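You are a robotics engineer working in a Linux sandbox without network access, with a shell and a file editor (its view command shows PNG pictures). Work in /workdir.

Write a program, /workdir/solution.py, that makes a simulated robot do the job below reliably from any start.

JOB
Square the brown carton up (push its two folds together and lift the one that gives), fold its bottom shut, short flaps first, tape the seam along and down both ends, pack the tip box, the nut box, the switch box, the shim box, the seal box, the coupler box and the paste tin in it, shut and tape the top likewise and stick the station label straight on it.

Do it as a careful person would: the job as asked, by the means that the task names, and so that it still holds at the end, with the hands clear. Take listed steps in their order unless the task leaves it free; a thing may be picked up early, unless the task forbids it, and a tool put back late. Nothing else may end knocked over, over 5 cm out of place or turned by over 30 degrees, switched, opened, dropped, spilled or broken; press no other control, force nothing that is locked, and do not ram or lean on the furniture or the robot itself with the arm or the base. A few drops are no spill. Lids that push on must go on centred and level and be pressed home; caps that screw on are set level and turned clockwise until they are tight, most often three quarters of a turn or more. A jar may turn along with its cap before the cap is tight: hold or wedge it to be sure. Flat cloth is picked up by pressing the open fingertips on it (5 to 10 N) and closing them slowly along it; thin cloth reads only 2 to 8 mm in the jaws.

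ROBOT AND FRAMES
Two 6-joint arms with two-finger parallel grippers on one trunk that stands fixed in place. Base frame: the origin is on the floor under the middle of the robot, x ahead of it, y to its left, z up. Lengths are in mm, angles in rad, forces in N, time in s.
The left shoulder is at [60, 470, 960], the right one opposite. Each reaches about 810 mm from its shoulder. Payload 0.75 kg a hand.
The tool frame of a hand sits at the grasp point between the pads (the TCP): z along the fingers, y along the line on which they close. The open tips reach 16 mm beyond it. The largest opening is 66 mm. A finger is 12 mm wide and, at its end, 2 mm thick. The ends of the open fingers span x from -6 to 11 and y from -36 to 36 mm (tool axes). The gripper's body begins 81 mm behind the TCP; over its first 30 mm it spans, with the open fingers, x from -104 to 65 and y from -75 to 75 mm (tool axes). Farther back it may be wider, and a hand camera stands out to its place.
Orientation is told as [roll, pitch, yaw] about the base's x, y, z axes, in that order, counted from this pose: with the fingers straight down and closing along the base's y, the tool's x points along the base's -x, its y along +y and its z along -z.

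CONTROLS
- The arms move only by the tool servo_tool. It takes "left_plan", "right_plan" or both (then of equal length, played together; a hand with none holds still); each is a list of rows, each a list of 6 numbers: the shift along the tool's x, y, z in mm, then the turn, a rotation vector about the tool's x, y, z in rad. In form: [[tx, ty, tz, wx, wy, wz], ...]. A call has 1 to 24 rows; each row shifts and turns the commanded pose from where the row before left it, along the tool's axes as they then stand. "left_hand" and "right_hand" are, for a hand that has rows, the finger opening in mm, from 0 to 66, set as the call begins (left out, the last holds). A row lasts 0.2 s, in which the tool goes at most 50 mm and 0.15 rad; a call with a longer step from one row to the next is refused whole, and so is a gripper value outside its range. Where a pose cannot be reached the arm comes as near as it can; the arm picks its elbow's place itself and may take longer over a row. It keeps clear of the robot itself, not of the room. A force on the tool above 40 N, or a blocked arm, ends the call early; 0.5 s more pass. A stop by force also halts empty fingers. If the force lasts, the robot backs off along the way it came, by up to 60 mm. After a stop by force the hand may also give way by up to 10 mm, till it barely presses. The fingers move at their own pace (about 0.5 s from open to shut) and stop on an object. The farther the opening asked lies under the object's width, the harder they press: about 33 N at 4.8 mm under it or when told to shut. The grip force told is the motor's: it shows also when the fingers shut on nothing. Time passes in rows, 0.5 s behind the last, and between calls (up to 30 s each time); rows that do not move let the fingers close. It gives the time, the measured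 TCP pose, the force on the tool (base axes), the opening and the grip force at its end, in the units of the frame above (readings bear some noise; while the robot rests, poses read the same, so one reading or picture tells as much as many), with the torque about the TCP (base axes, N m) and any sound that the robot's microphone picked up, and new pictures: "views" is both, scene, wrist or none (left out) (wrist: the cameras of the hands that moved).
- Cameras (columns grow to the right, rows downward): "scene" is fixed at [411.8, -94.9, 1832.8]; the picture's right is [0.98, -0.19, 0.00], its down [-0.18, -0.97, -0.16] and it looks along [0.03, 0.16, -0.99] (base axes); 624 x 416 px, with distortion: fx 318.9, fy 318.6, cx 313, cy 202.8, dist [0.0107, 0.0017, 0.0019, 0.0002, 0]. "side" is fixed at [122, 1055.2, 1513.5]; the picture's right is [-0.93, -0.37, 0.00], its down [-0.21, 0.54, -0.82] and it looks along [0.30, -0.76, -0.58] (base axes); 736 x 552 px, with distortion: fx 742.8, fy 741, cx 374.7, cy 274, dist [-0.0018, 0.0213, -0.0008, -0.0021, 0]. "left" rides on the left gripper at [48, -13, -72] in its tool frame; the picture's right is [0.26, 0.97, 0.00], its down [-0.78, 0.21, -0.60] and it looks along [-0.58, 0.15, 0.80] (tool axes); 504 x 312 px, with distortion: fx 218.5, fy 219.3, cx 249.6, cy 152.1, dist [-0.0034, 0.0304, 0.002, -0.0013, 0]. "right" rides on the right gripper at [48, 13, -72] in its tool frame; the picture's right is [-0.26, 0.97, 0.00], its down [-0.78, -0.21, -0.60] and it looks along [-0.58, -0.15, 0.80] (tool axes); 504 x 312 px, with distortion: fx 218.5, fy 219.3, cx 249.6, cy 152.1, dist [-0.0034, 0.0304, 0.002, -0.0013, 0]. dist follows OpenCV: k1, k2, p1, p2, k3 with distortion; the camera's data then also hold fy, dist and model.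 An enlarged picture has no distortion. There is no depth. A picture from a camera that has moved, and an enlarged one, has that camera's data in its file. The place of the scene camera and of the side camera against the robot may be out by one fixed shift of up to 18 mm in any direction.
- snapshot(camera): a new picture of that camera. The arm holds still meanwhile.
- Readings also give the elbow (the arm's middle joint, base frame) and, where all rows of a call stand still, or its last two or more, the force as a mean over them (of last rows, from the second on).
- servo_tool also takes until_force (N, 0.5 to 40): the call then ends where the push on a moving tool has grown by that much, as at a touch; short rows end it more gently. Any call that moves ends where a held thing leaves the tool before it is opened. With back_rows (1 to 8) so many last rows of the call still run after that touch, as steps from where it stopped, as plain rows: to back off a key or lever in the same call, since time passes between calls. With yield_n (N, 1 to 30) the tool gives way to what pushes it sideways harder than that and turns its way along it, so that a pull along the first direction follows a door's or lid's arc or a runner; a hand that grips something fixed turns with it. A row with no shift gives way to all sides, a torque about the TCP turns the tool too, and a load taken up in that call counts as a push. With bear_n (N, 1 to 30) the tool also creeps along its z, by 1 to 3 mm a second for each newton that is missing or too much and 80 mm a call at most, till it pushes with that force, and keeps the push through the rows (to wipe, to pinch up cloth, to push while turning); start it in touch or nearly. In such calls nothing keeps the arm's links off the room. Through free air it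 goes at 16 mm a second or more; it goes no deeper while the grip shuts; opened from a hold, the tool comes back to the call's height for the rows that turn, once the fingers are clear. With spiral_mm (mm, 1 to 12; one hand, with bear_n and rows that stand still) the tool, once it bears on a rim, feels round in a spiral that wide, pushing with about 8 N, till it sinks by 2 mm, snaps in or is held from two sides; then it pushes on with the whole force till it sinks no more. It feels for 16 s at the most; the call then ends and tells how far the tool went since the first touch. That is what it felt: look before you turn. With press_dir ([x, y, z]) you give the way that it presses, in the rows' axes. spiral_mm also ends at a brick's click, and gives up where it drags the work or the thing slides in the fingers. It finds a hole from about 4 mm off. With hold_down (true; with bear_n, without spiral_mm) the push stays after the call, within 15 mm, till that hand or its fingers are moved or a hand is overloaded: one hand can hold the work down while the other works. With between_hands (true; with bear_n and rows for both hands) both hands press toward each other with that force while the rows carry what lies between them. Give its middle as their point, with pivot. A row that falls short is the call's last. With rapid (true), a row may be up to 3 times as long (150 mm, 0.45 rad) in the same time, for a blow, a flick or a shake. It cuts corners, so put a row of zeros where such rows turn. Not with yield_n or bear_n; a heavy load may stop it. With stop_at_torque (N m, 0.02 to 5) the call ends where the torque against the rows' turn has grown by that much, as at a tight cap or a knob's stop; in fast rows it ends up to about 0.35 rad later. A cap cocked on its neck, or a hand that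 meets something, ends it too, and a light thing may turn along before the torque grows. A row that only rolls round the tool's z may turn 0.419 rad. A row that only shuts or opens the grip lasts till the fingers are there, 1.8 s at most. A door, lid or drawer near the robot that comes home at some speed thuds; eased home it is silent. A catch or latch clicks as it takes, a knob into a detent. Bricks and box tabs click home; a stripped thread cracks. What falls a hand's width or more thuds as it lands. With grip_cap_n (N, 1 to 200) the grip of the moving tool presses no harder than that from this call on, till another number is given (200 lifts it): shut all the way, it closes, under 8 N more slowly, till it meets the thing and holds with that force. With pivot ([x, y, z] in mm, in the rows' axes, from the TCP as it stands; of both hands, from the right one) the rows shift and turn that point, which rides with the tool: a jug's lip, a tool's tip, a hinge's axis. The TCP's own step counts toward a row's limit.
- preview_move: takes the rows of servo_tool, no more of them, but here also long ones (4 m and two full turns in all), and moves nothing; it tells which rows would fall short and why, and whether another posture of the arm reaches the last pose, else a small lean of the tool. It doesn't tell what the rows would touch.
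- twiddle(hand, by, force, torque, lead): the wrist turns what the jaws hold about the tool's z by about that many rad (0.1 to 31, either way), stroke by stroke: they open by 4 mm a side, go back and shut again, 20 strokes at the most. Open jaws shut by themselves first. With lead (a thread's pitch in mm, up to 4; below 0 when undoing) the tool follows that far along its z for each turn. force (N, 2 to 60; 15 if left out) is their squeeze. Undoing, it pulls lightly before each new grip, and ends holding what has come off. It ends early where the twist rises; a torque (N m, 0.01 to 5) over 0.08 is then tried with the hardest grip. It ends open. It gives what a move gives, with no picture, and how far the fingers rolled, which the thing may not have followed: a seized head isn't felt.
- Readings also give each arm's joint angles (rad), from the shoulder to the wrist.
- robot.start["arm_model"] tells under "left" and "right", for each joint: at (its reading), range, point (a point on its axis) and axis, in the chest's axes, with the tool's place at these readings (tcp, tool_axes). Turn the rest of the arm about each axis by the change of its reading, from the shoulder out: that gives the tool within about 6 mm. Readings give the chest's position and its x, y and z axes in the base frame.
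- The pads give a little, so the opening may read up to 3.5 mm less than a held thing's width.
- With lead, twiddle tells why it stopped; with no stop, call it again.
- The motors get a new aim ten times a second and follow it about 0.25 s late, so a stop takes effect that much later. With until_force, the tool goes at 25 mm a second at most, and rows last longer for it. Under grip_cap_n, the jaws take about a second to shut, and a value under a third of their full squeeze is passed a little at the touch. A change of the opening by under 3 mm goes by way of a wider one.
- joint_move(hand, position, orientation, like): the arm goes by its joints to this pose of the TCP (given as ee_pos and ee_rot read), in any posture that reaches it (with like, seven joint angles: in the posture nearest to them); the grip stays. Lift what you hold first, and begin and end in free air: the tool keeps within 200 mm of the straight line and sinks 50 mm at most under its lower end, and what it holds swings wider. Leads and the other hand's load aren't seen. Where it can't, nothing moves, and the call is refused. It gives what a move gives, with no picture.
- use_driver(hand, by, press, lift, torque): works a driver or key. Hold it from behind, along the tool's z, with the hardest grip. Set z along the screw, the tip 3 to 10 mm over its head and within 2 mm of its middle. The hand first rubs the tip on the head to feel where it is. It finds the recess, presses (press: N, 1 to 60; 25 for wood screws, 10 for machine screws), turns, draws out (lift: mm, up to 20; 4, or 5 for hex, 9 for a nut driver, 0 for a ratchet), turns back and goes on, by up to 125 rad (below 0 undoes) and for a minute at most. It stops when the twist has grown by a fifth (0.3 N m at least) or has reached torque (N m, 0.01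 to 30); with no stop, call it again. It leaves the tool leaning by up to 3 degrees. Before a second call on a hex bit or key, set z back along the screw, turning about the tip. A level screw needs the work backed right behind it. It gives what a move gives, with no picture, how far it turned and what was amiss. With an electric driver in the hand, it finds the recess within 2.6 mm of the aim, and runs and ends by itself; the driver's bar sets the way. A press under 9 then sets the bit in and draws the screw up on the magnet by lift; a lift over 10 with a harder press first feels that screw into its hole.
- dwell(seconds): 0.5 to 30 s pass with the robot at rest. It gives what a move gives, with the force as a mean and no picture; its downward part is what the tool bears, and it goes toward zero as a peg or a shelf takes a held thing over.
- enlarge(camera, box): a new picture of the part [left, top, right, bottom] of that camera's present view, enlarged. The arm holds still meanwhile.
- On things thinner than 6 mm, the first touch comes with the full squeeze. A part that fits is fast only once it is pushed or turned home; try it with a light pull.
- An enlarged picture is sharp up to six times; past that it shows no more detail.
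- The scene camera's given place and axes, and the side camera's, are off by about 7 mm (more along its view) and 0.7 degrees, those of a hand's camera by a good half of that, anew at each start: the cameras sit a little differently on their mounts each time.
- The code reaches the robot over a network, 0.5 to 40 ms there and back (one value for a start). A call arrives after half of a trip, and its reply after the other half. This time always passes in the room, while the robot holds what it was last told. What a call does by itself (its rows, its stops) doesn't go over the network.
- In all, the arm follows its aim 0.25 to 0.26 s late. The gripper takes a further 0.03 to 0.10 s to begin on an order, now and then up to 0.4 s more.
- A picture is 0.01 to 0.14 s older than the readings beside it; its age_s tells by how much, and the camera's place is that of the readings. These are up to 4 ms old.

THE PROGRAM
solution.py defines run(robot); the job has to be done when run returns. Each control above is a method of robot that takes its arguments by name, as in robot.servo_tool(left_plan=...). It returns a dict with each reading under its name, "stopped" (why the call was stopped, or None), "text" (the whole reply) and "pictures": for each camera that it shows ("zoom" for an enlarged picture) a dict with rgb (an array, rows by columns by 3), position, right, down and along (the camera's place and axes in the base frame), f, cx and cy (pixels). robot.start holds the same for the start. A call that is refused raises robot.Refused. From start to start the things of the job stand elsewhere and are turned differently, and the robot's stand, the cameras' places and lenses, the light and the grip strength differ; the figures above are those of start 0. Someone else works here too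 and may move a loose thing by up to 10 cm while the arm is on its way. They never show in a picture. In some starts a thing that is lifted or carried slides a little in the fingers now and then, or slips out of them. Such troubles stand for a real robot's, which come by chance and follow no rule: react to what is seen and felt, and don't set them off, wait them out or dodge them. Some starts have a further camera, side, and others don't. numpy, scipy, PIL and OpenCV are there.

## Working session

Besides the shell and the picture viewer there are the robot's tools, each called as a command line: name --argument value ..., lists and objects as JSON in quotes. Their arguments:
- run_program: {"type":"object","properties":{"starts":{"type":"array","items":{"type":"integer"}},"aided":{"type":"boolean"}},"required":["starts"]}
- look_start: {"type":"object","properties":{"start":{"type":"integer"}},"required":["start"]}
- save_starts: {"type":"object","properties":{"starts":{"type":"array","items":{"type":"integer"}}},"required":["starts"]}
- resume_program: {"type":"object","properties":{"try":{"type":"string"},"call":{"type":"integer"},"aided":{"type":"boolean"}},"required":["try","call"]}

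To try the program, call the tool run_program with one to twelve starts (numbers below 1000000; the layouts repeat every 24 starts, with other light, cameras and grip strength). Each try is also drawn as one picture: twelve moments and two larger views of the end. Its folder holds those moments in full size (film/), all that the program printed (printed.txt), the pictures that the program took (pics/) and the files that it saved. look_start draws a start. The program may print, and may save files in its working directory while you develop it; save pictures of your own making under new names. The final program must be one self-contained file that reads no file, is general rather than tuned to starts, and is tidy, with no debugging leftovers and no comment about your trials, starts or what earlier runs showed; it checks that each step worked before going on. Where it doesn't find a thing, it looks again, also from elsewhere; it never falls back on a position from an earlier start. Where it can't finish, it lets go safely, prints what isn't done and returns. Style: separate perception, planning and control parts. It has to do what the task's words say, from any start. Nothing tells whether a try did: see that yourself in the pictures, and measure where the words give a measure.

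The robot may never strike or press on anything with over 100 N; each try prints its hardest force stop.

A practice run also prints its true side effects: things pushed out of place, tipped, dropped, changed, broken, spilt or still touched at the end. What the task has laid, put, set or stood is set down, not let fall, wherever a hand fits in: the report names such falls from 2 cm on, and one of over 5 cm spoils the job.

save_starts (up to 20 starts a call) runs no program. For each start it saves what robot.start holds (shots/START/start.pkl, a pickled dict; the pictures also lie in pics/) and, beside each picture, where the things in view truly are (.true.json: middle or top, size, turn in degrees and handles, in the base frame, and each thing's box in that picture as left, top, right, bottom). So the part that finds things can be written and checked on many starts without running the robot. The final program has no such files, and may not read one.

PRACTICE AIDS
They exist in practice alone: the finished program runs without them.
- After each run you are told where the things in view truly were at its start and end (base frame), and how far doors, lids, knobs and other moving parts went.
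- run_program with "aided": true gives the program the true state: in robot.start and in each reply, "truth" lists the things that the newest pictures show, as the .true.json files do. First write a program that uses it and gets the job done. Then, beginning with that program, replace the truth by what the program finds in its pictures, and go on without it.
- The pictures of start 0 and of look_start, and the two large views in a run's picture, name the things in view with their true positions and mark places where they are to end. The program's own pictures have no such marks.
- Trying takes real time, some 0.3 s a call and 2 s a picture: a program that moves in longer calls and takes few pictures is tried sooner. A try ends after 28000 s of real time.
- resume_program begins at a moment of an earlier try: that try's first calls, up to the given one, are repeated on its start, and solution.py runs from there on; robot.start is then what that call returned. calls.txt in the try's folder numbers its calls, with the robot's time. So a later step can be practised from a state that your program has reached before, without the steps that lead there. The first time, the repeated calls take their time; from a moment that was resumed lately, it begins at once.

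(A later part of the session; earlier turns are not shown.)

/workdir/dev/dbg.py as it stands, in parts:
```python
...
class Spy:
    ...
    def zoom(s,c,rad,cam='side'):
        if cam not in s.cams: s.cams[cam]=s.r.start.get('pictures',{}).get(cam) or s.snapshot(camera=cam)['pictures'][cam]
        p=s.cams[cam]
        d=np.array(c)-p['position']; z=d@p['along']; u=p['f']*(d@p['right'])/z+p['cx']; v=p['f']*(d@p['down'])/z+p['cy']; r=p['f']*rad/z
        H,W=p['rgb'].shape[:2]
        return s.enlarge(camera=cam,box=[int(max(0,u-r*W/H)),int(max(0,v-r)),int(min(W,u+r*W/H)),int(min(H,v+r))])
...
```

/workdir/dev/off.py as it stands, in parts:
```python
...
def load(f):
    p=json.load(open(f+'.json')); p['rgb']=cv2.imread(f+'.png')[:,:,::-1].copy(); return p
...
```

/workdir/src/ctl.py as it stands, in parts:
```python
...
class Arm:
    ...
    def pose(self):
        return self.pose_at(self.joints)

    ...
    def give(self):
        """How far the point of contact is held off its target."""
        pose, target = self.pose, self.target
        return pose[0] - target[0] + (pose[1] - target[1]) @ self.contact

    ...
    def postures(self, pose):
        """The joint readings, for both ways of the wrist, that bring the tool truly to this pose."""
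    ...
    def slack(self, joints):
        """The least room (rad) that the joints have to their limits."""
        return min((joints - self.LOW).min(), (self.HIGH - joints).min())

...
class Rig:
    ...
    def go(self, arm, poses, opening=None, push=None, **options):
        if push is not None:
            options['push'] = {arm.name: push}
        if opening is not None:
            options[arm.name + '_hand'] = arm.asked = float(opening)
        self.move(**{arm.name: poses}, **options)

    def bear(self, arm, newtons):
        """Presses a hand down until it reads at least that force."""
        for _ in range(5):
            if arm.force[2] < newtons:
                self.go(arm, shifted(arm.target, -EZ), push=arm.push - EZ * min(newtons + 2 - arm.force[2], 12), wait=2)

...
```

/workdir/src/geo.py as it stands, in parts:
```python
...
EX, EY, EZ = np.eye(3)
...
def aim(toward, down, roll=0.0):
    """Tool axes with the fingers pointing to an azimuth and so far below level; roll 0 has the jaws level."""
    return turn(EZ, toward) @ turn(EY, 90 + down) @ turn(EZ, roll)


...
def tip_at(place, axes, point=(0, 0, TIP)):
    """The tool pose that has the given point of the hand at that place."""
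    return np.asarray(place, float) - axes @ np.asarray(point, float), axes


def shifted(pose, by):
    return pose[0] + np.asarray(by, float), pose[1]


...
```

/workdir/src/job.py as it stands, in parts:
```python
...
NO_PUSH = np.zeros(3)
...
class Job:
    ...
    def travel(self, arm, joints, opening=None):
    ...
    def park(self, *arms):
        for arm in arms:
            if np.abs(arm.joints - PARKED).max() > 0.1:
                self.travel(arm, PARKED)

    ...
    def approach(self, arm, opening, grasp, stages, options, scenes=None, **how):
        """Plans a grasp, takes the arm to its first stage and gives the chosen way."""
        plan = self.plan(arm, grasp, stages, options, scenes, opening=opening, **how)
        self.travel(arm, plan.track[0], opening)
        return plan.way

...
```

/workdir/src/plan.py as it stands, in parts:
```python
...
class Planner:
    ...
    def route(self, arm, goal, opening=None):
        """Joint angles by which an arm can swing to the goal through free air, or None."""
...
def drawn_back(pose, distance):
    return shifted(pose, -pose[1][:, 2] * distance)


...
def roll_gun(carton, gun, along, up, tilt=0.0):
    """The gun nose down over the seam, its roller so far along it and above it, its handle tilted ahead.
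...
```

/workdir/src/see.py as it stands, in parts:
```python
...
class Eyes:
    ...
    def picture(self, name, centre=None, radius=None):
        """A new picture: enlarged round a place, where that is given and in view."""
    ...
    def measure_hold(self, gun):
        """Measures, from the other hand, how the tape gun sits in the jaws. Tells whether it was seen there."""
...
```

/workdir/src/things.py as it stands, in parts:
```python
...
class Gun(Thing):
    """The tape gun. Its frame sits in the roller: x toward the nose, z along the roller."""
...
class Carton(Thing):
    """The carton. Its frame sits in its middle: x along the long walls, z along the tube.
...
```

```bash
cd /workdir && cat dev/dbg.py dev/truth.py dev/main.py; cat dev/drypatch.py; cat dev/h2.py; cat dev/off.py; cat dev/e11.py
```

```text
import pickle
from scipy.optimize import least_squares
np.set_printoptions(precision=1,suppress=True,linewidth=200)
V=vec; Rot=Rotation; rot=turn; tip=tip_at
class Spy:
    "wraps the robot: keeps truth and a log"
    def __init__(s,robot):
        s.r=robot; s.Refused=robot.Refused; s.log=[]; s.T={}; s.truth=[]; s.cams={}; s.n=0; s.t=0; s.say=print
        s.start=robot.start if 't' in robot.start else s.dwell(seconds=0.5)
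        s.take(s.start)
    def take(s,res):
        s.t=res.get('t',s.t)
        if res.get('truth'): s.truth=res['truth']
        for t in res.get('truth',[]): s.T[t['name'].replace('brown carton ','')]=t
        s.log.append({k:v for k,v in res.items() if k!='pictures'})
        x=[l for l in res['text'].split('\n') if l and not l.startswith(('left_','right_','chest','t:','left joints','right joints','stops so'))]
        if x and 't' in res and len(s.log)>1: s.say('  !!',str(x)[:300])
        return res
    def __getattr__(s,k):
        if k.startswith('_'): raise AttributeError(k)
        def f(**a): s.n+=1; return s.take(getattr(s.r,k)(**a))
        return f
    def save(s): pickle.dump(s.log,open('log.pkl','wb'))
    def zoom(s,c,rad,cam='side'):
        if cam not in s.cams: s.cams[cam]=s.r.start.get('pictures',{}).get(cam) or s.snapshot(camera=cam)['pictures'][cam]
        p=s.cams[cam]
        d=np.array(c)-p['position']; z=d@p['along']; u=p['f']*(d@p['right'])/z+p['cx']; v=p['f']*(d@p['down'])/z+p['cy']; r=p['f']*rad/z
        H,W=p['rgb'].shape[:2]
        return s.enlarge(camera=cam,box=[int(max(0,u-r*W/H)),int(max(0,v-r)),int(min(W,u+r*W/H)),int(min(H,v+r))])
    def carton(s,show=True):
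        c,R,a,ang,res=true_carton(s.truth)
        if show: print('     C',c,'u az %.1f el %.1f'%(azimuth(R[:,0]),np.degrees(np.arcsin(R[2,0]))),'w',(R[:,2]*100).round(),'a',a,' '.join(f'{k}={v:.0f}' for k,v in sorted(ang.items())))
        return c,R,(90 if "DRY" in globals() else a),ang
def show(rig,*hs):
    for h in hs:
        a=rig.arms[{'l':'left','r':'right'}[h]]; print(f'#{rig.robot.n}',h,'tip',a.tip,'give',a.give,'F',a.force,'g',a.opening)
def jump(rig,arm,pose,then=(),branch=None):
    best=[]
    for k,q in enumerate(arm.postures(pose)):
        Q=arm.trace(q,list(then))
        if Q is not None and branch in(None,k) and arm.slack(Q)>0: best.append((min(0.2,arm.slack(Q))-0.005*np.abs(q-arm.joints).sum(),q))
    rig.swing(arm,max(best,key=lambda b:b[0])[1])
def begin(robot):
    s=Spy(robot); r=Rig(s)
    for a in (r.left,r.right): r.swing(a,a.joints)
    return s,r,r.left,r.right
def look(s):
    s.snapshot(camera='scene'); return s.carton()
def given(s,c,R,a):
    return (V(*c),np.array(R,float).T,a,{}) if 'DRY' in globals() else look(s)
def upright(c,R,a):
    "frames of the four walls of a standing carton: name -> (hinge middle of the upper flap, outward normal)"
    return {n[0]:(c+R@(m+o*1.75)+EZ*(50.5 if n in('front','back') else 47),R@o) for n,(m,d,o) in wall_frames(a).items()}
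def onflap(F,f,rho,off=0):
    h,o=F; return h+(EZ*cosd(f)-o*sind(f))*rho+(o*cosd(f)+EZ*sind(f))*(1.75+off)
def high(arm,pose,z=1090):
    w=pose[0]-pose[1][:,2]*200+EZ*(z-pose[0][2])-arm.shoulder; d=np.hypot(*w[:2]); m=min(d,np.sqrt(560**2-w[2]**2))
    return shifted(pose,V(*(w[:2]*(m/d-1)),z-pose[0][2]))
def via(r,arm,poses,z=1090,opening=None):
    r.go(arm,high(arm,arm.target,z)); h=high(arm,poses[0],z); jump(r,arm,h,poses); r.go(arm,poses[0],opening)
def hold(C,a,k,pitch,off=0,w=-10):
    n=V(k*sind(a),k*cosd(a),0); t=V(0,0,k); z=-n; R=np.column_stack([np.cross(t,z),t,z])
    if R[1,0]>0: R=R@turn(EZ,180)
    return compose(C,tip(V(k*120,0,w)+n*(3.5+off+5.5*sind(abs(pitch))),R@turn(EY,pitch)))
def gunpose(s):
    t=s.T.get('red tape gun',dict(centre=[431,-288,769],yaw=5)); R=turn(EZ,t['yaw']); return V(*t['centre'])-R@V(-142.2,52.8,0),R
GRIP=Gun().grip
def gunat(c,u,x,z,tilt):
    "roller centre x along the seam from the middle, z above the top face"
    X=-EZ*cosd(tilt)-u*sind(tilt); Z=np.cross(EZ,u); return c+u*x+EZ*(52.25+z),np.column_stack([X,np.cross(Z,X),Z])
def true_gun(t,hand):
    "true gun pose from its truth entry and the hand's pose"
    G=compose(hand,inverse(GRIP))
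    if not t or 'DRY' in globals(): return G
    d=V(*t['handles'][0])-V(*t['centre'])
    def f(w):
        R=rot_exp(w)@G[1]
        return [*(R@V(-92.8,-18.3,0)-d)/0.4,(np.degrees(np.arccos(R[2,2]))-t['tilt'])/0.3,R[:,0]@heading(t['yaw']+90)*200,*(R[:,1]-G[1][:,1])*40]
    R=rot_exp(least_squares(f,[.001,0,0]).x)@G[1]
    return V(*t['centre'])-R@V(-142.2,52.8,0),R
def gunrep(G,k,K):
    u=K[:,0]*np.sign(-K[:,0]@G[1][:,1]); B=np.column_stack([u,np.cross(EZ,u),EZ]); p=(G[0]-k)@B-V(0,0,52.25); M=B.T@G[1]
    return 'roller %s tilt %.0f cant %.1f skew %.1f'%(p,np.degrees(np.arctan2(-M[0,0],-M[2,0])),np.degrees(M[2,2]),np.degrees(M[0,2]))
def waist(arm):
    q=arm.nearest(arm.command,arm.joints); p=arm.pose[0]+arm.pose[1]@arm.contact-arm.shoulder
    return np.degrees(q[0]-arm.joints[0])/0.8/np.hypot(*p[:2])*1000
from scipy.optimize import least_squares
SIDES=('front','left','back','right')
def wall_frames(a):
    c,s=85*cosd(a),85*sind(a)
    K=[V(-120+c,-s,0),V(120+c,-s,0),V(120-c,s,0),V(-120-c,s,0)]
    return {n:((K[i]+K[(i+1)%4])/2,unit(K[(i+1)%4]-K[i]),np.cross(unit(K[(i+1)%4]-K[i]),EZ)) for i,n in enumerate(SIDES)}
def true_carton(truth):
    T={t['name'].replace('brown carton ',''):t for t in truth}
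    a=[T[n]['now'] if n!='back wall' else 180-T[n]['now'] for n in T if n.endswith('wall')]
    a=a[0] if a else 90
    F=wall_frames(a); A=[];B=[]; ang={}
    for n,t in T.items():
        w=n.split()
        if n=='brown carton': A.append(F['front'][0]+F['front'][2]*1.75); B.append(t['centre'])
        elif n=='inside': A.append(F['front'][0]+V(0,85,-45)); B.append(t['top'])
        elif n.endswith('wall'): A.append(F[w[0]][0]+F[w[0]][2]*1.75); B.append(t['centre'])
        elif n.endswith('flap'):
            m,d,o=F[w[0]]; sg=1 if w[1]=='top' else -1
            p=m+o*1.75+EZ*sg*(50.5 if w[0] in('front','back') else 47)
            A+=[p,p+43*(EZ*sg*cosd(t['now'])-o*sind(t['now']))]; B+=[t['pivot'],t['centre']]; ang[w[0][0]+w[1][0]]=t['now']
    if len(A)<3: return None
    A=np.array(A);B=np.array(B,float)
    R,res=Rot.align_vectors(B-B.mean(0),A-A.mean(0)); R=R.as_matrix()
    return B.mean(0)-R@A.mean(0),R,a,ang,res/np.sqrt(len(A))
def carton(r,show=True):
    c,R,a,ang,res=true_carton(r.log[-1]['truth'])
    if show: print('     C',c,'u az %.1f el %.1f'%(np.degrees(np.arctan2(R[1,0],R[0,0])),np.degrees(np.arcsin(R[2,0]))),'w',(R[:,2]*100).round(),'a',a,' '.join(f'{k}={v:.0f}' for k,v in sorted(ang.items())),'res %.1f'%res)
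    return c,R,a,ang
STARTS={318.9: 0, 564.1: 10, 413.1: 2, 502.1: 3, 326.1: 4, 520.6: 5, 453.8: 6, 399.3: 7, 301.1: 9, 410.4: 11, 374.4: 12, 407.0: 13, 374.3: 14, 385.6: 15, 412.4: 16, 376.3: 17, 405.4: 18, 389.0: 19, 457.0: 20, 375.4: 21, 370.6: 22, 393.2: 23}
def which(robot): return STARTS.get(round(float(robot.start['pictures']['scene']['f']),1))
# ---- dev harness
import io,base64,zlib,time,traceback
class _P(pickle.Pickler):
    def persistent_id(s,o):
        if isinstance(o,Spy): return 'spy'
        if isinstance(o,(type,type(unit))) and globals().get(o.__name__) is o and not o.__module__.startswith(('scipy','numpy','collections')): return o.__name__
        if isinstance(o,np.ndarray) and o.size>100000: return o.shape
def dump(job):
    b=io.BytesIO(); _P(b).dump(job); return b.getvalue()
def undump(b,spy):
    u=pickle.Unpickler(io.BytesIO(b)); u.persistent_load=lambda k: spy if k=='spy' else np.zeros(k) if isinstance(k,tuple) else globals()[k]; return u.load()
def true_state(thing,truth,T):
    if isinstance(thing,Carton):
        k=true_carton(truth)
        if not k: return None
        c,R,a,ang,_=k; names='flbr'; e='t'
        if R[:,2]@thing.pose[1][:,2]<0: R=R*V(1,-1,-1); a=180-a; names='blfr'; e='b'
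        return V(*c[:2],thing.state[2]+wrap(azimuth(R[:,0])-thing.state[2]),a,np.degrees(np.arctan2(R[2,1],R[2,2])),thing.state[5]+c[2]-thing.pose[0][2],*[ang.get(n+e,np.nan) for n in names])
    t=T.get(thing.name) or T.get('red '+thing.name)
    if not t: return None
    if isinstance(thing,Gun): return V(*(V(*t['centre'])-turn(EZ,t['yaw'])@V(-142.2,52.8,0))[:2],t['yaw'])
    return V(*t['centre'][:2],thing.state[2]+wrap(t['yaw']-thing.state[2],90)*(thing.name!='paste tin'))
def why(arm,p,grasp,stages,options,scenes,partner=None,opening=None,like=None):
    T=p.track; S=np.minimum(T-arm.LOW,arm.HIGH-T); D=np.abs(np.diff(T,axis=0)); pl=np.array([arm.pose_at(q)[0] for q in T]); R=[]
    for i,(st,B) in enumerate(zip(stages,scenes if isinstance(scenes,list) else itertools.repeat(scenes))):
        P=p.way(*st); q=arm.nearest(P,T[np.linalg.norm(pl-P[0],axis=1).argmin()]); c,r=arm_spheres(arm,q,opening); d=(B.distance(c)-r)[FINGERTIPS:-4]; k=Planner.clearance(arm,q,B,partner,opening,True)
        R.append((round(k),i,f'sph{d.argmin()+FINGERTIPS}@{c[d.argmin()+FINGERTIPS].round()}' if d.min()<=k else 'self' if Planner.clearance(arm,q,B,None,opening,True)<=k else 'other'))
    return f'slack {S.min():.2f} q{S.argmin()%6+1}@{S.argmin()//6}/{len(T)} step {D.max():.2f} room {min(R)}'
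def run(robot):
    spy=Spy(robot); DRY='DRY' in globals(); out=open('dev.txt','w'); t00=time.time()
    def log(*a):
        print(f'[{spy.n+BASE[0]} {spy.t:.0f}s]',*a,file=out,flush=True)
        if DRY: print(*a)
    globals()['log']=spy.say=log; BASE=[0]; first=0
    _adj=adjust; last={}
    def adj(*a): last['q']=_adj(*a); last['a']=a; return last['q']
    globals()['adjust']=adj; _loc=Eyes.locate
    def loc(s,thing,*a,**k):
        if DRY: return robot.locate(thing)
        before=copy.deepcopy(thing); ok=_loc(s,thing,*a,**k); tr=true_state(thing,spy.truth,spy.T); L=last['a']
        log('see',thing.name,ok,'%.2f %d'%last['q'],thing.state,'ERR',None if tr is None else thing.state-tr)
        open(f'see{spy.n+BASE[0]:03d}.pkl','wb').write(dump((before,a,k,tr,[(p.camera,p.joints,p.spheres,p.call) for p in L[1]]))); return ok
    _mh=Eyes.measure_hold
    def mh(s,gun):
        if DRY: return True
        h0=gun.hold.copy(); ok=_mh(s,gun); h=compose(inverse(true_gun(spy.T['red tape gun'],gun.arm.pose)),gun.arm.pose)
        log('hold',ok,'%.2f %d'%last['q'],gun.hold,'true',h[0]+h[1][:,2]*16,'%.1f'%np.degrees(np.arcsin(-h[1][2,2])),'roller err',compose(h,inverse(gun.grip))[0])
        open(f'hold{spy.n+BASE[0]:03d}.pkl','wb').write(dump((gun,h0,h,[(p.camera,p.joints,p.spheres,p.call) for p in last['a'][1]]))); return ok
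    Eyes.measure_hold=mh
    Eyes.locate=loc; _pic=Eyes.picture
    def pic(s,*a): p=_pic(s,*a); p.call=DRY or dict(png=cv2.imencode('.png',p.rgb.astype('u1'))[1].tobytes(),f=p.focal[0],fy=p.focal[1],cx=p.centre[0],cy=p.centre[1],dist=p.distortion); return p
    Eyes.picture=pic; _ch=Planner.choose
    def ch(s,arm,*a,**k):
        t=time.process_time(); p=_ch(s,arm,*a,**k); log('plan',arm.name,'%.2f'%p.score,p.way and (p.way.func.__name__,p.way.keywords,p.track[0]),'%.1fs'%(time.process_time()-t),p.way and why(arm,p,*a,**k)); return p
    Planner.choose=ch; _go=Rig.move
    def mv(s,left=None,right=None,*a,**k):
        try: _go(s,left,right,*a,**k)
        finally:
            if not DRY and 'onmove' in globals(): onmove(job,spy,left,right)
            if not DRY: log('  mv',*[f'{A.name[0]} {A.tip.round()} give {A.give.round()} F {A.force.round()} g{A.opening:.0f}' for A,p in((s.left,left),(s.right,right)) if p is not None],'C',np.round(true_state(job.carton,spy.truth,spy.T) if true_carton(spy.truth) else 0))
            if not DRY and s.right.load>0.4 and right is not None and true_carton(spy.truth) and any('gun' in t['name'] for t in spy.truth):
                G=true_gun(spy.T['red tape gun'],s.right.pose); h=compose(inverse(G),s.right.pose); log('     ',gunrep(G,*true_carton(spy.truth)[:2]),'hold',h[0]+h[1][:,2]*16,'%.1f'%np.degrees(np.arcsin(-h[1][2,2])),'Fw %.1f'%waist(s.right))
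    Rig.move=mv; _sw=Rig.swing
    def sw(s,arm,q,*a):
        q0=arm.joints; ok=_sw(s,arm,q,*a)
        if a or not ok: log('  swing',arm.name,q0.round(2).tolist(),q.round(2).tolist(),a,ok)
        return ok
    Rig.swing=sw; _ca=Job.carry
    def ca(s,*a,**k): log('carry',np.round(a),k); return _ca(s,*a,**k)
    Job.carry=ca
    if STATES:
        f=spy.snapshot(camera='scene')['pictures']['scene']['position']; key=min(STATES,key=lambda k:np.abs(V(*k)-f).sum())
        first,BASE[0],b=STATES[key]; job=undump(zlib.decompress(base64.b64decode(b)),spy); job.rig.note(spy.start)
        for A in (job.left,job.right): A.__dict__={**Arm(A.name).__dict__,**A.__dict__}
        job.planner.__dict__={**Planner([]).__dict__,**job.planner.__dict__}
        job.gun.__dict__={**Gun().__dict__,**job.gun.__dict__}
        if 'upgrade' in globals(): upgrade(job)
    else: job=Job(spy)
    if DRY: robot.attach(job,globals())
    try:
        for i,(name,step) in list(enumerate(job.steps()))[first:LAST]:
            if 'experiment' in globals() and STATES: experiment(job,spy); break
            log('STEP',i,name); job.attempt(step) if hasattr(job,'attempt') and RETRY else step()
            if not DRY:
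                if 'after' in globals(): after(name,job,spy)
                spy.dwell(seconds=0.5); pickle.dump((tuple(map(float,job.eyes.cameras['scene'].mount[0])),i+1,spy.n+BASE[0],dump(job)),open(f'state{i+1}.pkl','wb'))
                if i==0: [log('cal',a.name,np.degrees(a.zero),a.base,job.eyes.cameras[a.name].error*V(1,1,1,57,57,57),job.edge) for a in (job.left,job.right)]
        print('OK t=%.0f real=%.0f'%(spy.t,time.time()-t00))
    except Exception as e:
        log(traceback.format_exc()); print('FAIL',i,name,repr(e)[:150],'line',[f'{f.name}:{f.lineno}' for f in traceback.extract_tb(e.__traceback__)][1:4],'call',spy.n+BASE[0])
    if not DRY:
        for cam in ('side','scene'):
            try: spy.zoom(job.carton.pose[0],260,cam)
            except Exception: pass
        spy.save()
_g=Rig.grip
def _grip(s,arm,opening,**k):
    _g(s,arm,opening,**k)
    if opening==0: s.robot.r.A[arm.name].opening=arm.opening=12
Rig.grip=_grip
Rig.bear=lambda *a:None
def after(name,job,spy):
    if 'gun back' in name or 'shim' in name or 'label' in name:
        for cam in ('scene','side'):
            try: cv2.imwrite(f'v{spy.n+0:03d}_{cam}.jpg',spy.zoom(job.carton.pose[0]+EZ*40,170,cam)['pictures']['zoom']['rgb'][...,::-1])
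            except Exception: pass
# offline helpers
import json,glob,time,sys,os
exec(''.join(open(f).read() for f in('src/geo.py','src/ctl.py','src/things.py','src/see.py','src/plan.py','src/job.py','dev/dbg.py','dev/truth.py') if os.path.exists(f)))
def load(f):
    p=json.load(open(f+'.json')); p['rgb']=cv2.imread(f+'.png')[:,:,::-1].copy(); return p
def draw(pic,things,im=None,s=1):
    im=cv2.resize(pic.rgb[...,::-1].astype('u1'),None,fx=s,fy=s) if im is None else im
    for t in things:
        B=Blocks(t.blocks())
        for m in t.marks(pic.eye):
            X=B.world(*m[:2])
            for p,h in zip(pic.project(X),pic.hidden(X)): cv2.circle(im,tuple(np.rint((p+.5)*s-.5).astype(int).tolist()),1 if s>1 else 0,(255,0,255) if h else (0,255,0) if m.colour!='shade' else (255,255,0),-1)
    return im
def mont(ims,cols=3,W=1500):
    h=max(i.shape[0] for i in ims); w=max(i.shape[1] for i in ims); M=np.zeros((-(-len(ims)//cols)*h,cols*w,3),'u1')
    for k,i in enumerate(ims): M[k//cols*h:k//cols*h+i.shape[0],k%cols*w:k%cols*w+i.shape[1]]=i
    if M.shape[1]>W: M=cv2.resize(M,None,fx=W/M.shape[1],fy=W/M.shape[1],interpolation=cv2.INTER_AREA)
    cv2.imwrite('tmp/a.png',M)
import io
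def undump(f):
    u=pickle.Unpickler(open(f,'rb')); u.persistent_load=lambda k: None if k=='spy' else np.zeros(k) if isinstance(k,tuple) else globals()[k]; return u.load()
def pics_of(entries):
    out=[]
    for cam,j,sp,d in entries:
        if 'png' in d: d['rgb']=cv2.imdecode(np.frombuffer(d['png'],'u1'),1)
        p=Picture(cam,d); p.joints,p.spheres=j,sp; out.append(p)
    return out
if os.path.exists('tmp/a.png'): os.remove('tmp/a.png')
def fork(H,a,press=0,back=0):
    "jaws upright round the rising fold"
    down=np.interp(a,[0,30,60,90,140],[65,50,38,45,62]); R=aim(90,down,90)
    F=H+V(0,-cosd(a),sind(a))*(170-press)
    lo=R@V(0,-20,16); hi=R@V(0,20,16)
    if lo[2]>hi[2]: lo,hi=hi,lo
    n1=V(0,-sind(a),-cosd(a)); d1=V(0,cosd(a),-sind(a))
    s=min(np.interp(a,[0,20,60,70],[6,12,20,60]),((hi-lo)[2]+3.5*n1[2]-3.5)/max(sind(a),0.1))
    return (F+d1*s+n1*3.5-lo-R[:,2]*back,R)
def expA(robot):
    r=Rob(robot)
    RL=aim(90,107); H=V(413,-15,743.5)
    r.jump('left',tip([413,240,800],RL))
    f0=fork(H,0)
    r.jump('right',(f0[0]+V(0,-20,60),f0[1]),[fork(H,a) for a in range(0,141,10)])
    r.cmd={h:r.pose(h) for h in r.cmd}
    r.move(left=tip([413,238,746],RL),right=(f0[0]+V(0,-20,4),f0[1]),left_hand=50,right_hand=40,step=15)
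    r.move(left=tip([413,222,744],RL),right=(f0[0]+V(0,0,3),f0[1]),step=5)
    r.zoom('side',[413,0,800],200); carton(r)
    r.move(right=[fork(H,a) for a in (5,10,15,20,30)],step=8)
    if carton(r)[2]<15: r.save(); return
    S=[(40,0,17),(50,-10,19),(60,-20,21),(70,-30,23),(75,-35,25)]
    r.move(right=[fork(H+V(0,d,0),a,(a>65)*4) for a,d,l in S],left=[tip([413,230+d,744],aim(90,90+l)) for a,d,l in S],step=10)
    r.zoom('side',[413,0,800],200); carton(r)
    H=H+V(0,-35,0)
    r.move(left=[tip([413,215,780],RL),tip([413,350,900],RL)]); carton(r)
    for amax in (125,135,145):
        a=carton(r,False)[2]
        if amax>125: r.move(right=fork(H,a,back=25),show=False); r.move(right=fork(H,a,5),step=10,show=False)
        r.move(right=[fork(H,b,5) for b in np.linspace(a,amax,8)],step=12); r.zoom('side',[413,0,800],200); carton(r)
        r.move(right=[fork(H,b,5) for b in np.linspace(amax,90,6)],step=12); carton(r)
        r.move(right=fork(H,90,back=80),step=8,show=False); carton(r)
    r.zoom('side',[413,0,800],200)
    r.save()
def expB(robot):
    r=Rob(robot); rng=np.random.default_rng(1)
    def rnd(h,near=None):
        s=-SG[h]
        for _ in range(2000):
            if near is None:
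                p=V(rng.uniform(300,560),s*rng.uniform(130,400),rng.uniform(880,1000))
                az=np.degrees(np.arctan2(*(p-SH[h])[1::-1]))+rng.uniform(-20,20)
                P=(p,aim(az,rng.uniform(65,95),rng.uniform(-40,40)))
            else: P=(near[0]+rng.normal(0,8,3),near[1]@rexp(rng.normal(0,0.03,3)))
            Q=track(h,r.q(h),[P])
            if Q is not None and min(margin(x) for x in Q)>0.15 and np.abs(Q[:,4]).min()>0.25: return P
    for i in range(14):
        r.move(left=rnd('left'),right=rnd('right'),show=False,views='wrist')
        for k in range(3): r.move(left=rnd('left',r.cmd['left']),right=rnd('right',r.cmd['right']),show=False)
    r.jump('right',rnd('right'))
    r.move(right=r.cmd['right'],still=2)
    for d in (40,-40,-40,40): r.shift('right',[0,0,d])
    r.save()
def expC(robot):
    r=Rob(robot)
    def lab():
        r.zoom('side',r.pose('right')[0]+V(40,0,0),110); t=r.T['station label']; print('    L',t['centre'],t['yaw'],t['tilt'],t['foot_top_z'],t['size'])
    R=aim(0,35,90); p=V(346,-445,815)
    for roll in (90,-90): report('right',[tip(p+V(-20,0,10),aim(0,35,roll)),tip(p+V(15,0,0),aim(0,35,roll))])
    r.jump('right',tip(p+V(-10,0,100),R),[tip(p+V(-25,0,0),R)]); r.cmd={h:r.pose(h) for h in r.cmd}
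    r.move(right=tip(p+V(-15,0,-3),R),right_hand=36,views='wrist'); lab()
    r.move(right=tip(p+V(14,0,-3),R),step=10,views='wrist'); lab()
    r.grip('right',0,views='wrist'); lab()
    r.shift('right',[-20,0,5],step=5); lab()
    r.shift('right',[0,0,100],step=15,views='wrist'); lab()
    r.move(right=[tip([350,-100,915],R),tip([350,-100,860],R)],step=25,views='wrist'); lab()
    for z in (820,790,765):
        r.move(right=tip([350,-100,z],R),step=10); lab()
    r.grip('right',20); lab()
    r.shift('right',[-40,0,10],step=10); lab()
    r.shift('right',[0,0,100],step=15,views='wrist'); lab()
    r.save()
def run(robot):
    {12:expA,13:expB,14:expC}[which(robot)](robot)
```

View /workdir/start0/pics/000_side.png

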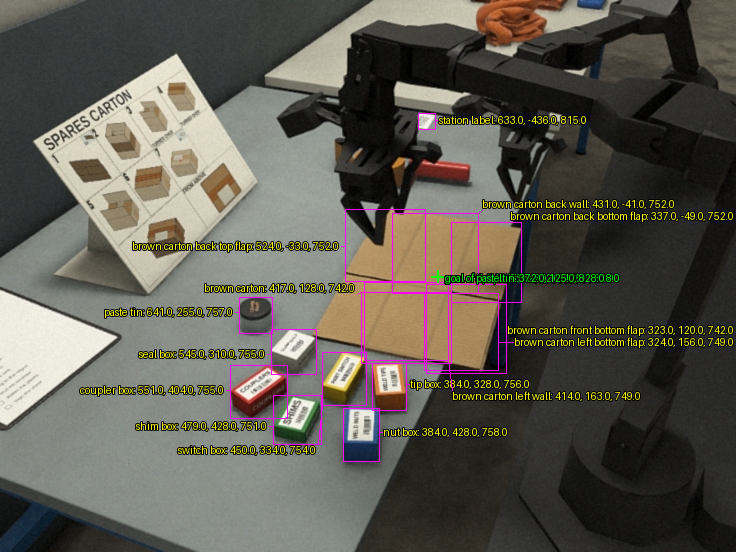

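```bash
cd /workdir && grep -h "see.*False" runs/050*/dev.txt | cut -c1-110 | head -20; for s in 5 7; do grep -h "see carton" runs/050_start$s/dev.txt | awk '{printf "%s:%s/%s ", $1,$6,$7}'; echo; done; ./dl 050_start7 195 225 190; python3 -c "
import json
d=json.load(open('shots/13/pics/000_scene.true.json'))
print([ (t['name'],[k for k in t if k not in ('name','centre','size','yaw','tilt','box')]) for t in (d if isinstance(d,list) else d['things']) if 'label' in t['name'] or 'goal' in t['name']])" 
```

```text
[7 6s] see tape gun False 0.58 45 [ 620. -340.    0.] ERR [65.8 23.4  9. ]
[9 6s] see tape gun False 0.58 45 [ 620. -340.    0.] ERR [65.8 23.4  9. ]
[99 128s] see carton False 0.40 56 [412.   63.4  89.8  84.   90.    0.    0.    0.    0.    0. ] ERR [ 0.7 30.
[329 526s] see paste tin False 0.82 14 [563.8 325.6  -8. ] ERR [-1.2 -0.4  0. ]
[5:0.94/140 [83:0.99/123 [87:0.97/102 [89:0.93/115 [93:0.96/101 [95:0.95/116 [99:0.95/100 [104:0.98/138 [120:0.84/127 [128:0.96/139 [136:0.82/173 [146:0.81/171 [153:0.77/221 [159:0.93/169 [167:0.94/228 [178:0.88/316 [195:0.89/109 [200:1.00/102 [262:0.98/157 [270:0.82/107 [280:0.87/113 [288:0.99/147 [305:0.99/131 [320:0.99/145 [335:0.99/143 [350:1.00/143 [365:0.99/144 [380:0.99/146 [395:0.99/145 [411:1.00/146 
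[6:0.94/181 [86:0.95/173 [102:0.81/137 [111:0.87/145 [119:0.79/170 [129:0.78/167 [136:0.74/216 [142:0.86/160 [150:0.90/188 [161:0.88/277 [178:0.89/85 [183:0.87/68 [245:0.93/120 [253:0.77/99 [263:0.79/100 [271:1.00/128 [283:1.00/131 [303:0.99/131 [318:1.00/132 [334:1.00/132 [349:0.99/140 [364:1.00/139 [379:0.99/141 [396:1.00/143 [403:0.77/173 [411:0.99/134 [419:0.99/141 [430:0.96/240 [448:1.00/68 [453:0.96/65 
[195 302s] STEP 7 taping the bottom
[196 302s] hold True 0.42 32 [-176.4 34.5 0 34.2] true [-175.8 35.5 -1.6] 34.6 roller err [1.1 3.1 -4.1]
[197 304s] mv r [550 -170 1044] give [0 0 -3] F [12 5 -3] g22 C [408 -77 147 92 0 0 90 90 90 90]
[197 304s] roller [-133.2 0.6 -60.1] tilt -1 cant 0.8 skew 1.7 hold [-175.6 34.7 -2.1] 34.4 Fw 0.7
[198 305s] mv r [544 -163 1043] give [-4 3 -5] F [14 2 -5] g22 C [408 -77 147 92 0 0 90 90 90 90]
[198 305s] roller [-133.1 1.7 -61.6] tilt 2 cant 0.1 skew -1.9 hold [-174.5 34.5 -1.8] 34.7 Fw 5.5
[199 308s] !! ['heard: rip']
[199 308s] mv r [532 -153 1093] give [-4 7 -3] F [10 0 -8] g22 C [408 -77 147 92 0 0 90 90 90 90]
[199 308s] roller [-131.5 -2.5 -13.9] tilt 7 cant 0.7 skew -1.8 hold [-175.8 34.7 -1.9] 34.5 Fw 5.5
[200 309s] mv r [524 -152 1128] give [2 3 2] F [3 1 -8] g22 C [408 -77 147 92 0 0 90 90 90 90]
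[200 309s] roller [-133.3 0.2 19.6] tilt 9 cant -1.1 skew 0.5 hold [-176.2 34.6 -2.3] 34.9 Fw 0.8
[201 311s] !! ['heard: rip']
[201 311s] mv r [499 -137 1120] give [0 2 2] F [11 8 3] g22 C [408 -77 147 92 0 0 90 90 90 90]
[201 311s] roller [-111.4 0.2 11.5] tilt 12 cant -1.0 skew 0.5 hold [-176.5 35 -1.7] 34.8 Fw 0.8
[202 312s] mv r [500 -137 1120] give [2 3 3] F [7 5 8] g22 C [408 -77 147 92 0 0 90 90 90 90]
[202 312s] roller [-110.8 0.2 10.6] tilt 12 cant -1.0 skew 0.5 hold [-177 35.4 -2] 35.1 Fw 0.8
[203 314s] mv r [499 -136 1119] give [0 3 0] F [-7 -6 -4] g22 C [408 -77 147 92 0 0 90 90 90 90]
[203 314s] roller [-110.4 0.2 10.6] tilt 12 cant 0.8 skew 2.0 hold [-176.6 34.1 -1.8] 35.0 Fw 0.3
[204 317s] !! ['heard: rip, rip']
[204 317s] mv r [431 -93 1116] give [4 -2 -1] F [8 7 7] g22 C [408 -77 147 92 0 0 90 90 90 90]
[204 317s] roller [8.1 2.9 11.5] tilt 0 cant 0.0 skew 1.1 hold [-176.3 35.6 -2.3] 35.2 Fw 1.6
[205 319s] mv l [319 -12 966] give [1 -1 -1] F [4 -8 -2] g52 C [408 -77 147 92 0 0 90 90 90 _]
[205 319s] plan left 0.98 ('hold_far', {'toward': 115, 'pitch': 50}, ([0.7, 0.7, 1 , 0.7, 1.1, -1.1])) 0.0s slack 0.48 q3@1/4 step 0.04 room (19, 1, 'sph13@[401 15 953]')
[209 325s] mv l [434 -19 935] give [0 -2 6] F [1 0 9] g51 C [408 -77 147 92 0 0 90 90 90 90]
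[210 327s] mv l [434 -19 935] give [0 -2 7] F [4 -3 15] g51 C [408 -77 147 92 0 0 90 90 90 90]
[211 328s] mv l [434 -19 935] give [0 -2 8] F [4 -3 21] g51 C [408 -77 147 92 0 0 90 90 90 90]
[212 333s] !! ['heard: rip, rip']
[212 333s] mv r [320 -20 1116] give [2 0 -1] F [-2 -8 -3] g22 C [408 -77 147 92 0 0 90 90 90 90]
[212 333s] roller [72.6 2.5 9.9] tilt 22 cant 0.1 skew 0.3 hold [-176.6 35.3 -3.1] 35.1 Fw 1.2
[213 336s] !! ['heard: rip']
[213 336s] mv r [251 26 1104] give [3 0 0] F [-1 -10 -5] g22 C [408 -77 147 92 0 0 90 90 90 90]
[213 336s] roller [115.8 1 9.6] tilt 35 cant 0.0 skew 0.7 hold [-176.6 35.8 -3.3] 34.9 Fw 2.0
[214 337s] mv r [218 46 1089] give [-5 3 -6] F [1 -12 -8] g22 C [408 -77 147 92 0 0 90 90 90 90]
[214 337s] roller [140.3 3.4 2.8] tilt 40 cant 0.0 skew 0.4 hold [-176.3 36.1 -3.5] 34.9 Fw 1.1
[215 339s] mv r [211 52 1062] give [0 -2 -6] F [0 -3 -3] g22 C [408 -77 147 92 0 0 90 90 90 90]
[215 339s] roller [138.4 3.4 -18.3] tilt 44 cant 0.0 skew 1.1 hold [-176.9 36.2 -3.1] 34.8 Fw 0.7
[216 340s] mv r [218 48 1061] give [7 -5 -7] F [-3 14 -4] g22 C [408 -77 148 92 0 0 90 90 90 90]
[216 340s] roller [137.9 2.4 -25.1] tilt 41 cant -1.0 skew 2.9 hold [-177.1 36.7 -3.9] 34.8 Fw -3.7
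[217 342s] !! ['heard: snap, rip, snap']
[217 342s] mv r [218 48 1018] give [7 -5 -3] F [-5 0 0] g22 C [409 -76 147 92 0 0 90 90 90 90]
[217 342s] roller [138.7 1.9 -68.7] tilt 41 cant -1.1 skew 2.1 hold [-177.7 36.3 -3.3] 34.5 Fw -4.5
[218 344s] mv r [196 60 1021] give [-4 3 -3] F [0 -9 -5] g22 C [409 -76 147 92 0 0 90 90 90 90]
[218 344s] roller [171.1 2.1 -69.9] tilt 38 cant 0.1 skew 0.6 hold [-177.9 36.7 -3.6] 34.4 Fw 0.8
[219 347s] mv r [236 34 1146] give [-2 4 4] F [2 2 -8] g22 C [409 -76 147 92 0 0 90 90 90 90]
[219 347s] roller [223.4 0.3 35.9] tilt 6 cant -1.0 skew 0.4 hold [-178.4 36.5 -2.9] 34.6 Fw 0.4
[220 349s] mv l [439 20 1016] give [0 -1 1] F [5 -4 -2] g52 C [409 -73 148 92 0 0 90 90 90 90]
[222 356s] mv r [573 -182 1054] give [4 2 1] F [-12 -4 -9] g22 C [409 -74 148 92 0 0 90 _ 90 90]
[222 356s] roller [-155 2.3 -50.6] tilt -2 cant 0.9 skew 1.5 hold [-177.8 34.5 -1.9] 34.8 Fw 0.3
[223 357s] STEP 8 putting the tape gun back
[223 357s] plan right 0.98 ('carry_gun', {'height': 1215, 'swerve': 0}, ([0.4, 0.2, 2 , 0 , 1.4, -2.5])) 0.0s slack 0.53 q3@25/26 step 0.10 room (22, 7, 'sph51@[477 -246 849]')
[225 364s] mv r [322 -368 998] give [-2 2 -3] F [8 3 -3] g22 C [409 -74 148 92 0 0 _ 90 90 90]
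[225 364s] roller [193.2 -312.9 -75.9] tilt -34 cant 32.1 skew 46.4 hold [-179.1 35.3 -4.1] 33.7 Fw 0.0
[225 364s] plan right 0.97 ('pick_gun', {'askew': 0}, ([0.5, 0.2, 2.6, -2.6, 0.5, 0.3])) 0.0s slack 0.32 q4@3/4 step 0.11 room (14, 1, 'sph34@[316 -421 837]')
[('station label', ['foot_top_z'])]
```

```bash
cd /workdir && for r in runs/04[6-9]_start* runs/050_start*; do if grep -q snap $r/dev.txt 2>/dev/null; then echo $r; grep -E "heard|roller \[" $r/dev.txt | sed 's/  */ /g; s/hold.*Fw/Fw/' | grep -B3 -A1 snap | cut -c1-120; fi; done; cat lgg; ls runs | tail -22 | tr '\n' ' '
```

```text
runs/049_start13
[222 343s] roller [139.5 6.9 14.4] tilt 41 cant -1.1 skew 0.1 Fw 1.6
[223 344s] roller [137.2 7.3 -3.5] tilt 46 cant -1.0 skew 0.4 Fw 0.5
[224 346s] roller [137.7 7.9 -10.7] tilt 43 cant -2.0 skew 2.8 Fw -3.9
[225 348s] !! ['heard: snap, rip']
[225 348s] roller [137. 7. -56.3] tilt 42 cant -2.1 skew 2.2 Fw -4.5
[226 349s] roller [169.4 4.9 -54.1] tilt 40 cant -1.1 skew -1.0 Fw 0.3
[227 353s] !! ['heard: snap']
[227 353s] roller [218.6 3.5 49.2] tilt 7 cant -2.1 skew 0.1 Fw -0.4
runs/050_start10
[226 356s] roller [139.1 8.1 -20.9] tilt 43 cant -1.1 skew 2.2 Fw -1.8
[227 358s] roller [138.1 6. -70. ] tilt 41 cant -1.1 skew 1.5 Fw -1.6
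[228 359s] roller [171. 4.4 -67.6] tilt 40 cant -1.1 skew -0.9 Fw 2.8
[229 362s] !! ['heard: snap']
[229 362s] roller [225. 0.8 35.8] tilt 5 cant -2.0 skew 0.4 Fw 2.5
runs/050_start5
[217 338s] roller [-131.7 -5.4 -11.1] tilt 9 cant -0.7 skew -1.4 Fw 4.1
[218 340s] roller [-131. 2.7 15.7] tilt 9 cant -0.1 skew -0.9 Fw 0.7
[219 342s] roller [-111. 0.9 10.6] tilt 12 cant -0.9 skew 0.1 Fw 1.0
[220 344s] !! ['heard: snap, rip']
[220 344s] roller [-110. 0.9 10.6] tilt 12 cant -1.0 skew 0.1 Fw 0.9
--
[233 370s] roller [139. 3.2 -19.4] tilt 43 cant 0.0 skew 1.2 Fw 0.1
[234 372s] !! ['heard: rip']
[234 372s] roller [139.1 2.8 -27.3] tilt 39 cant -0.1 skew 1.1 Fw -3.2
[235 374s] !! ['heard: snap']
[235 374s] roller [139.2 9.6 -67.5] tilt 40 cant 0.9 skew 2.3 Fw -4.3
runs/050_start7
[214 337s] roller [140.3 3.4 2.8] tilt 40 cant 0.0 skew 0.4 Fw 1.1
[215 339s] roller [138.4 3.4 -18.3] tilt 44 cant 0.0 skew 1.1 Fw 0.7
[216 340s] roller [137.9 2.4 -25.1] tilt 41 cant -1.0 skew 2.9 Fw -3.7
[217 342s] !! ['heard: snap, rip, snap']
[217 342s] roller [138.7 1.9 -68.7] tilt 41 cant -1.1 skew 2.1 Fw -4.5
--
[467 759s] roller [-132.9 5.2 -59.3] tilt -1 cant -0.1 skew 1.2 Fw 1.0
[468 760s] !! ['heard: rip']
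[468 760s] roller [-132.1 4.8 -62.2] tilt 2 cant 0.0 skew -1.6 Fw 5.1
[469 763s] !! ['heard: snap, rip']
[469 763s] roller [-130.9 1.2 -14.3] tilt 7 cant -0.1 skew -3.2 Fw 5.5
--
[484 792s] roller [139.8 8.5 2.3] tilt 40 cant 0.1 skew 1.4 Fw 0.9
[485 794s] roller [136.9 7.3 -14.9] tilt 45 cant 0.0 skew 1.7 Fw -0.1
[486 796s] roller [138.2 5.6 -23. ] tilt 41 cant 0.1 skew 2.2 Fw -4.3
[487 798s] !! ['heard: snap, rip, snap']
[487 798s] roller [138.8 1.3 -67.5] tilt 40 cant -0.2 skew 0.3 Fw -4.2
#!/usr/bin/env python3
import sys,glob,os
exec(''.join(open(f).read() for f in('src/geo.py','src/ctl.py','dev/dbg.py','dev/truth.py')))
for run in sys.argv[1:]:
  print(run)
  for i,e in list(enumerate(pickle.load(open(run+'/log.pkl','rb')))):
    if 't' not in e: continue
    k=true_carton(e.get('truth',[])); A=Arm('right'); A.read(e); t=[t for t in e['truth'] if 'gun' in t['name']]
    if not t or not k: continue
    G=true_gun(t[0],A.pose); h=compose(inverse(G),A.pose)
    print(i,gunrep(G,k[0],k[1]),'grip',h[0]+h[1][:,2]*16,'%.1f'%np.degrees(np.arcsin(-h[1][2,2])),e.get('heard'),e['right_wrist_force'][2])
043_start5 043_start6 043_start7 043_start8 043_start9 044_start0 044_start13 044_start5 044_start6 044_start7 044_start8 045_start13 046_start13 047_start13 048_start13 049_start13 050_start0 050_start1 050_start10 050_start13 050_start5 050_start7 
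```

```bash
cd /workdir && cat > dev/e28.py <<'EOF'
def experiment(job,spy):
    rig,left,right,carton=job.rig,job.left,job.right,job.carton
    ahead,end,top=carton.pose[1][:,0],Carton.END+Gun.ROLLER,Gun.ROLLER
    felt=np.zeros(3)
    def roll(*stages,speed=40,**how):
        rig.go(right,[shifted(roll_gun(carton,job.gun,*s),felt) for s in stages],speed=speed,**how)
    def feel(d):
        felt[:]+=d*(right.give@d)
    def shot(n):
        for cam in ('scene','side'):
            try: cv2.imwrite(f'v{n}_{cam}.jpg',spy.zoom(carton.pose[0]+EZ*20+ahead*100,110,cam)['pictures']['zoom']['rgb'][...,::-1])
            except Exception: pass
    rig.bear(left,24)
    job.eyes.measure_hold(job.gun)
    roll((-end,-80))
    roll((-end+1,-80),push=8*ahead,wait=2); feel(ahead)
    for z in range(-80,-1,7): roll((-end+1,z,2),wait=3)
    cv2.imwrite('v0_right.jpg',spy.snapshot(camera='right')['pictures']['right']['rgb'][...,::-1])
    felt[:]=0
    roll((-end,top+8,10),push=NO_PUSH)
    roll((-113,top+8,12),(-113,top,12))
    roll((-113,top-1,12),push=-8*EZ,wait=2); feel(EZ)
    for x in range(-113,-50,7): roll((x,top-1,12),wait=3)
    roll((10,top)); feel(EZ)
    rig.go(left,[left.target,drawn_back(left.target,60)],push=NO_PUSH)
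    hold=job.approach(left,52,functools.partial(hold_far,carton),[(35,),(0,)],dict(toward=(115,100,130),pitch=(50,40)))
    rig.go(left,hold(0),speed=60); rig.bear(left,24)
    roll((70,top,22)); feel(EZ)
    roll((115,top,35))
    roll((end-5,top+2,42),push=NO_PUSH)
    roll((end,2,46))
    roll((end-1,2,46),push=-8*ahead,wait=2); feel(ahead)
    for z in range(2,-70,-7): roll((end-1,z,46),wait=3)
    roll((end+15,-65,44),push=NO_PUSH)
    for x in (30,45,60): roll((end+x,-65,40),wait=2)
    roll((end+90,-45,20),(end+70,35,10),speed=90)
    rig.go(left,[hold(0),drawn_back(hold(40),60)],push=NO_PUSH)
    job.park(left)
    roll((-165,35,20),(-230,60,0),speed=120); shot(1)
    cv2.imwrite('v2_right.jpg',spy.snapshot(camera='right')['pictures']['right']['rgb'][...,::-1])
    for k,(sg,az) in enumerate(((1,-50),)):
        P=tip_at(carton.pose[0]+ahead*120*sg,aim(az,50,0),(-70,0,200))
        for r in (0,180):
            P=tip_at(carton.pose[0]+ahead*120*sg+EZ*20,aim(az,25 if r else 65,r),(-70,12,170))
            q=max(left.postures(P),key=left.slack,default=None)
            if q is not None and left.slack(q)>0 and job.planner.route(left,q):
                job.travel(left,q); cv2.imwrite(f'v3{r}_left.jpg',job.eyes.picture('left',carton.pose[0]+ahead*120+EZ*20,100).rgb.astype('u1')[...,::-1])
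EOF
./mk e28.py runs/050_start7:7
```

```text
runs/050_start7 call 195
```

resume_program --try "050_start7" --call 195 --aided true

```text
start 7: the program ran to its end; ended at 401 s after 65 calls; force stops 0; side effects: spares gun is still touched; picture: runs/051_start7/film.png
truly, at the start (base frame, mm): tip box middle [295.0, 316.0, 756.0], turned -87.0 degrees; brown carton inside top [299.0, 101.0, 828.0], turned -76.0 degrees; nut box middle [309.0, 432.0, 758.0], turned -92.0 degrees; switch box middle [391.0, 309.0, 754.0], turned -102.0 degrees; shim box middle [377.0, 441.0, 751.0], turned -86.0 degrees; seal box middle [482.0, 294.0, 755.0], turned -95.0 degrees; coupler box middle [467.0, 407.0, 755.0], turned -86.0 degrees; paste tin middle [565.0, 326.0, 757.0], turned -58.0 degrees; station label middle [365.0, -486.0, 815.0], turned -106.0 degrees; brown carton back wall middle [383.0, -53.0, 752.0], turned to 178.0 degrees (shut 90.0, open 0.0); brown carton back bottom flap middle [292.0, -76.0, 752.0], turned to 0.0 degrees (shut 90.0, open 0.0); brown carton right wall middle [392.0, -88.0, 745.0], turned to 2.0 degrees (shut 90.0, open 0.0); brown carton back top flap middle [474.0, -31.0, 752.0], turned to 0.0 degrees (shut 90.0, open 0.0); brown carton right bottom flap middle [304.0, -109.0, 745.0], turned to -0.0 degrees (shut 90.0, open 0.0); brown carton right top flap middle [479.0, -66.0, 745.0], turned to -0.0 degrees (shut 90.0, open 0.0); brown carton front bottom flap middle [252.0, 89.0, 742.0], turned to 0.0 degrees (shut 90.0, open 0.0)
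truly, at the end (base frame, mm): brown carton middle [361.0, -146.0, 876.0], turned -32.0 degrees; tip box middle [295.0, 316.0, 756.0], turned -87.0 degrees; brown carton inside top [408.0, -72.0, 921.0], turned -32.0 degrees; nut box middle [309.0, 432.0, 758.0], turned -92.0 degrees; switch box middle [391.0, 309.0, 754.0], turned -102.0 degrees; shim box middle [377.0, 441.0, 751.0], turned -86.0 degrees; seal box middle [482.0, 294.0, 755.0], turned -95.0 degrees; coupler box middle [467.0, 407.0, 755.0], turned -86.0 degrees; paste tin middle [565.0, 326.0, 757.0], turned -58.0 degrees; station label middle [365.0, -486.0, 815.0], turned -106.0 degrees; red tape gun middle [260.0, 17.0, 1111.0], turned -39.0 degrees; brown carton left bottom flap middle [343.0, -33.0, 923.0], turned to 90.0 degrees (shut 90.0, open 0.0); brown carton left wall middle [307.0, -8.0, 876.0], turned to 88.2 degrees (shut 90.0, open 0.0); brown carton front bottom flap middle [384.0, -109.0, 927.0], turned to 90.2 degrees (shut 90.0, open 0.0); brown carton back bottom flap middle [435.0, -38.0, 927.0], turned to 90.3 degrees (shut 90.0, open 0.0); brown carton back wall middle [458.0, -1.0, 876.0], turned to 91.8 degrees (shut 90.0, open 0.0)
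truly, parts that move: brown carton back wall turns from 90 (shut) to 0 (open) degrees: 178 at the start, 45 to 178 on the way, 91.8 at the end; brown carton back bottom flap turns from 90 (shut) to 0 (open) degrees: 0 at the start, -1.3 to 90.3 on the way, 90.3 at the end; brown carton right wall turns from 90 (shut) to 0 (open) degrees: 2 at the start, 2 to 135 on the way, 88.2 at the end; brown carton back top flap turns from 90 (shut) to 0 (open) degrees: 0 at the start, 0 to 0.8 on the way, 0.8 at the end; brown carton right bottom flap turns from 90 (shut) to 0 (open) degrees: -0 at the start, -0 to 132.5 on the way, 90 at the end; brown carton right top flap turns from 90 (shut) to 0 (open) degrees: -0 at the start, -0 to -0 on the way, -0 at the end; brown carton front bottom flap turns from 90 (shut) to 0 (open) degrees: 0 at the start, 0 to 90.3 on the way, 90.2 at the end; brown carton left top flap turns from 90 (shut) to 0 (open) degrees: 0 at the start, 0 to 0 on the way, -0 at the end
FAIL 7 taping the bottom Failed('the right hand cannot reach [ 591. -208. 1169.]') line ['experiment:1911', 'roll:1878', 'go:336'] call 256
```

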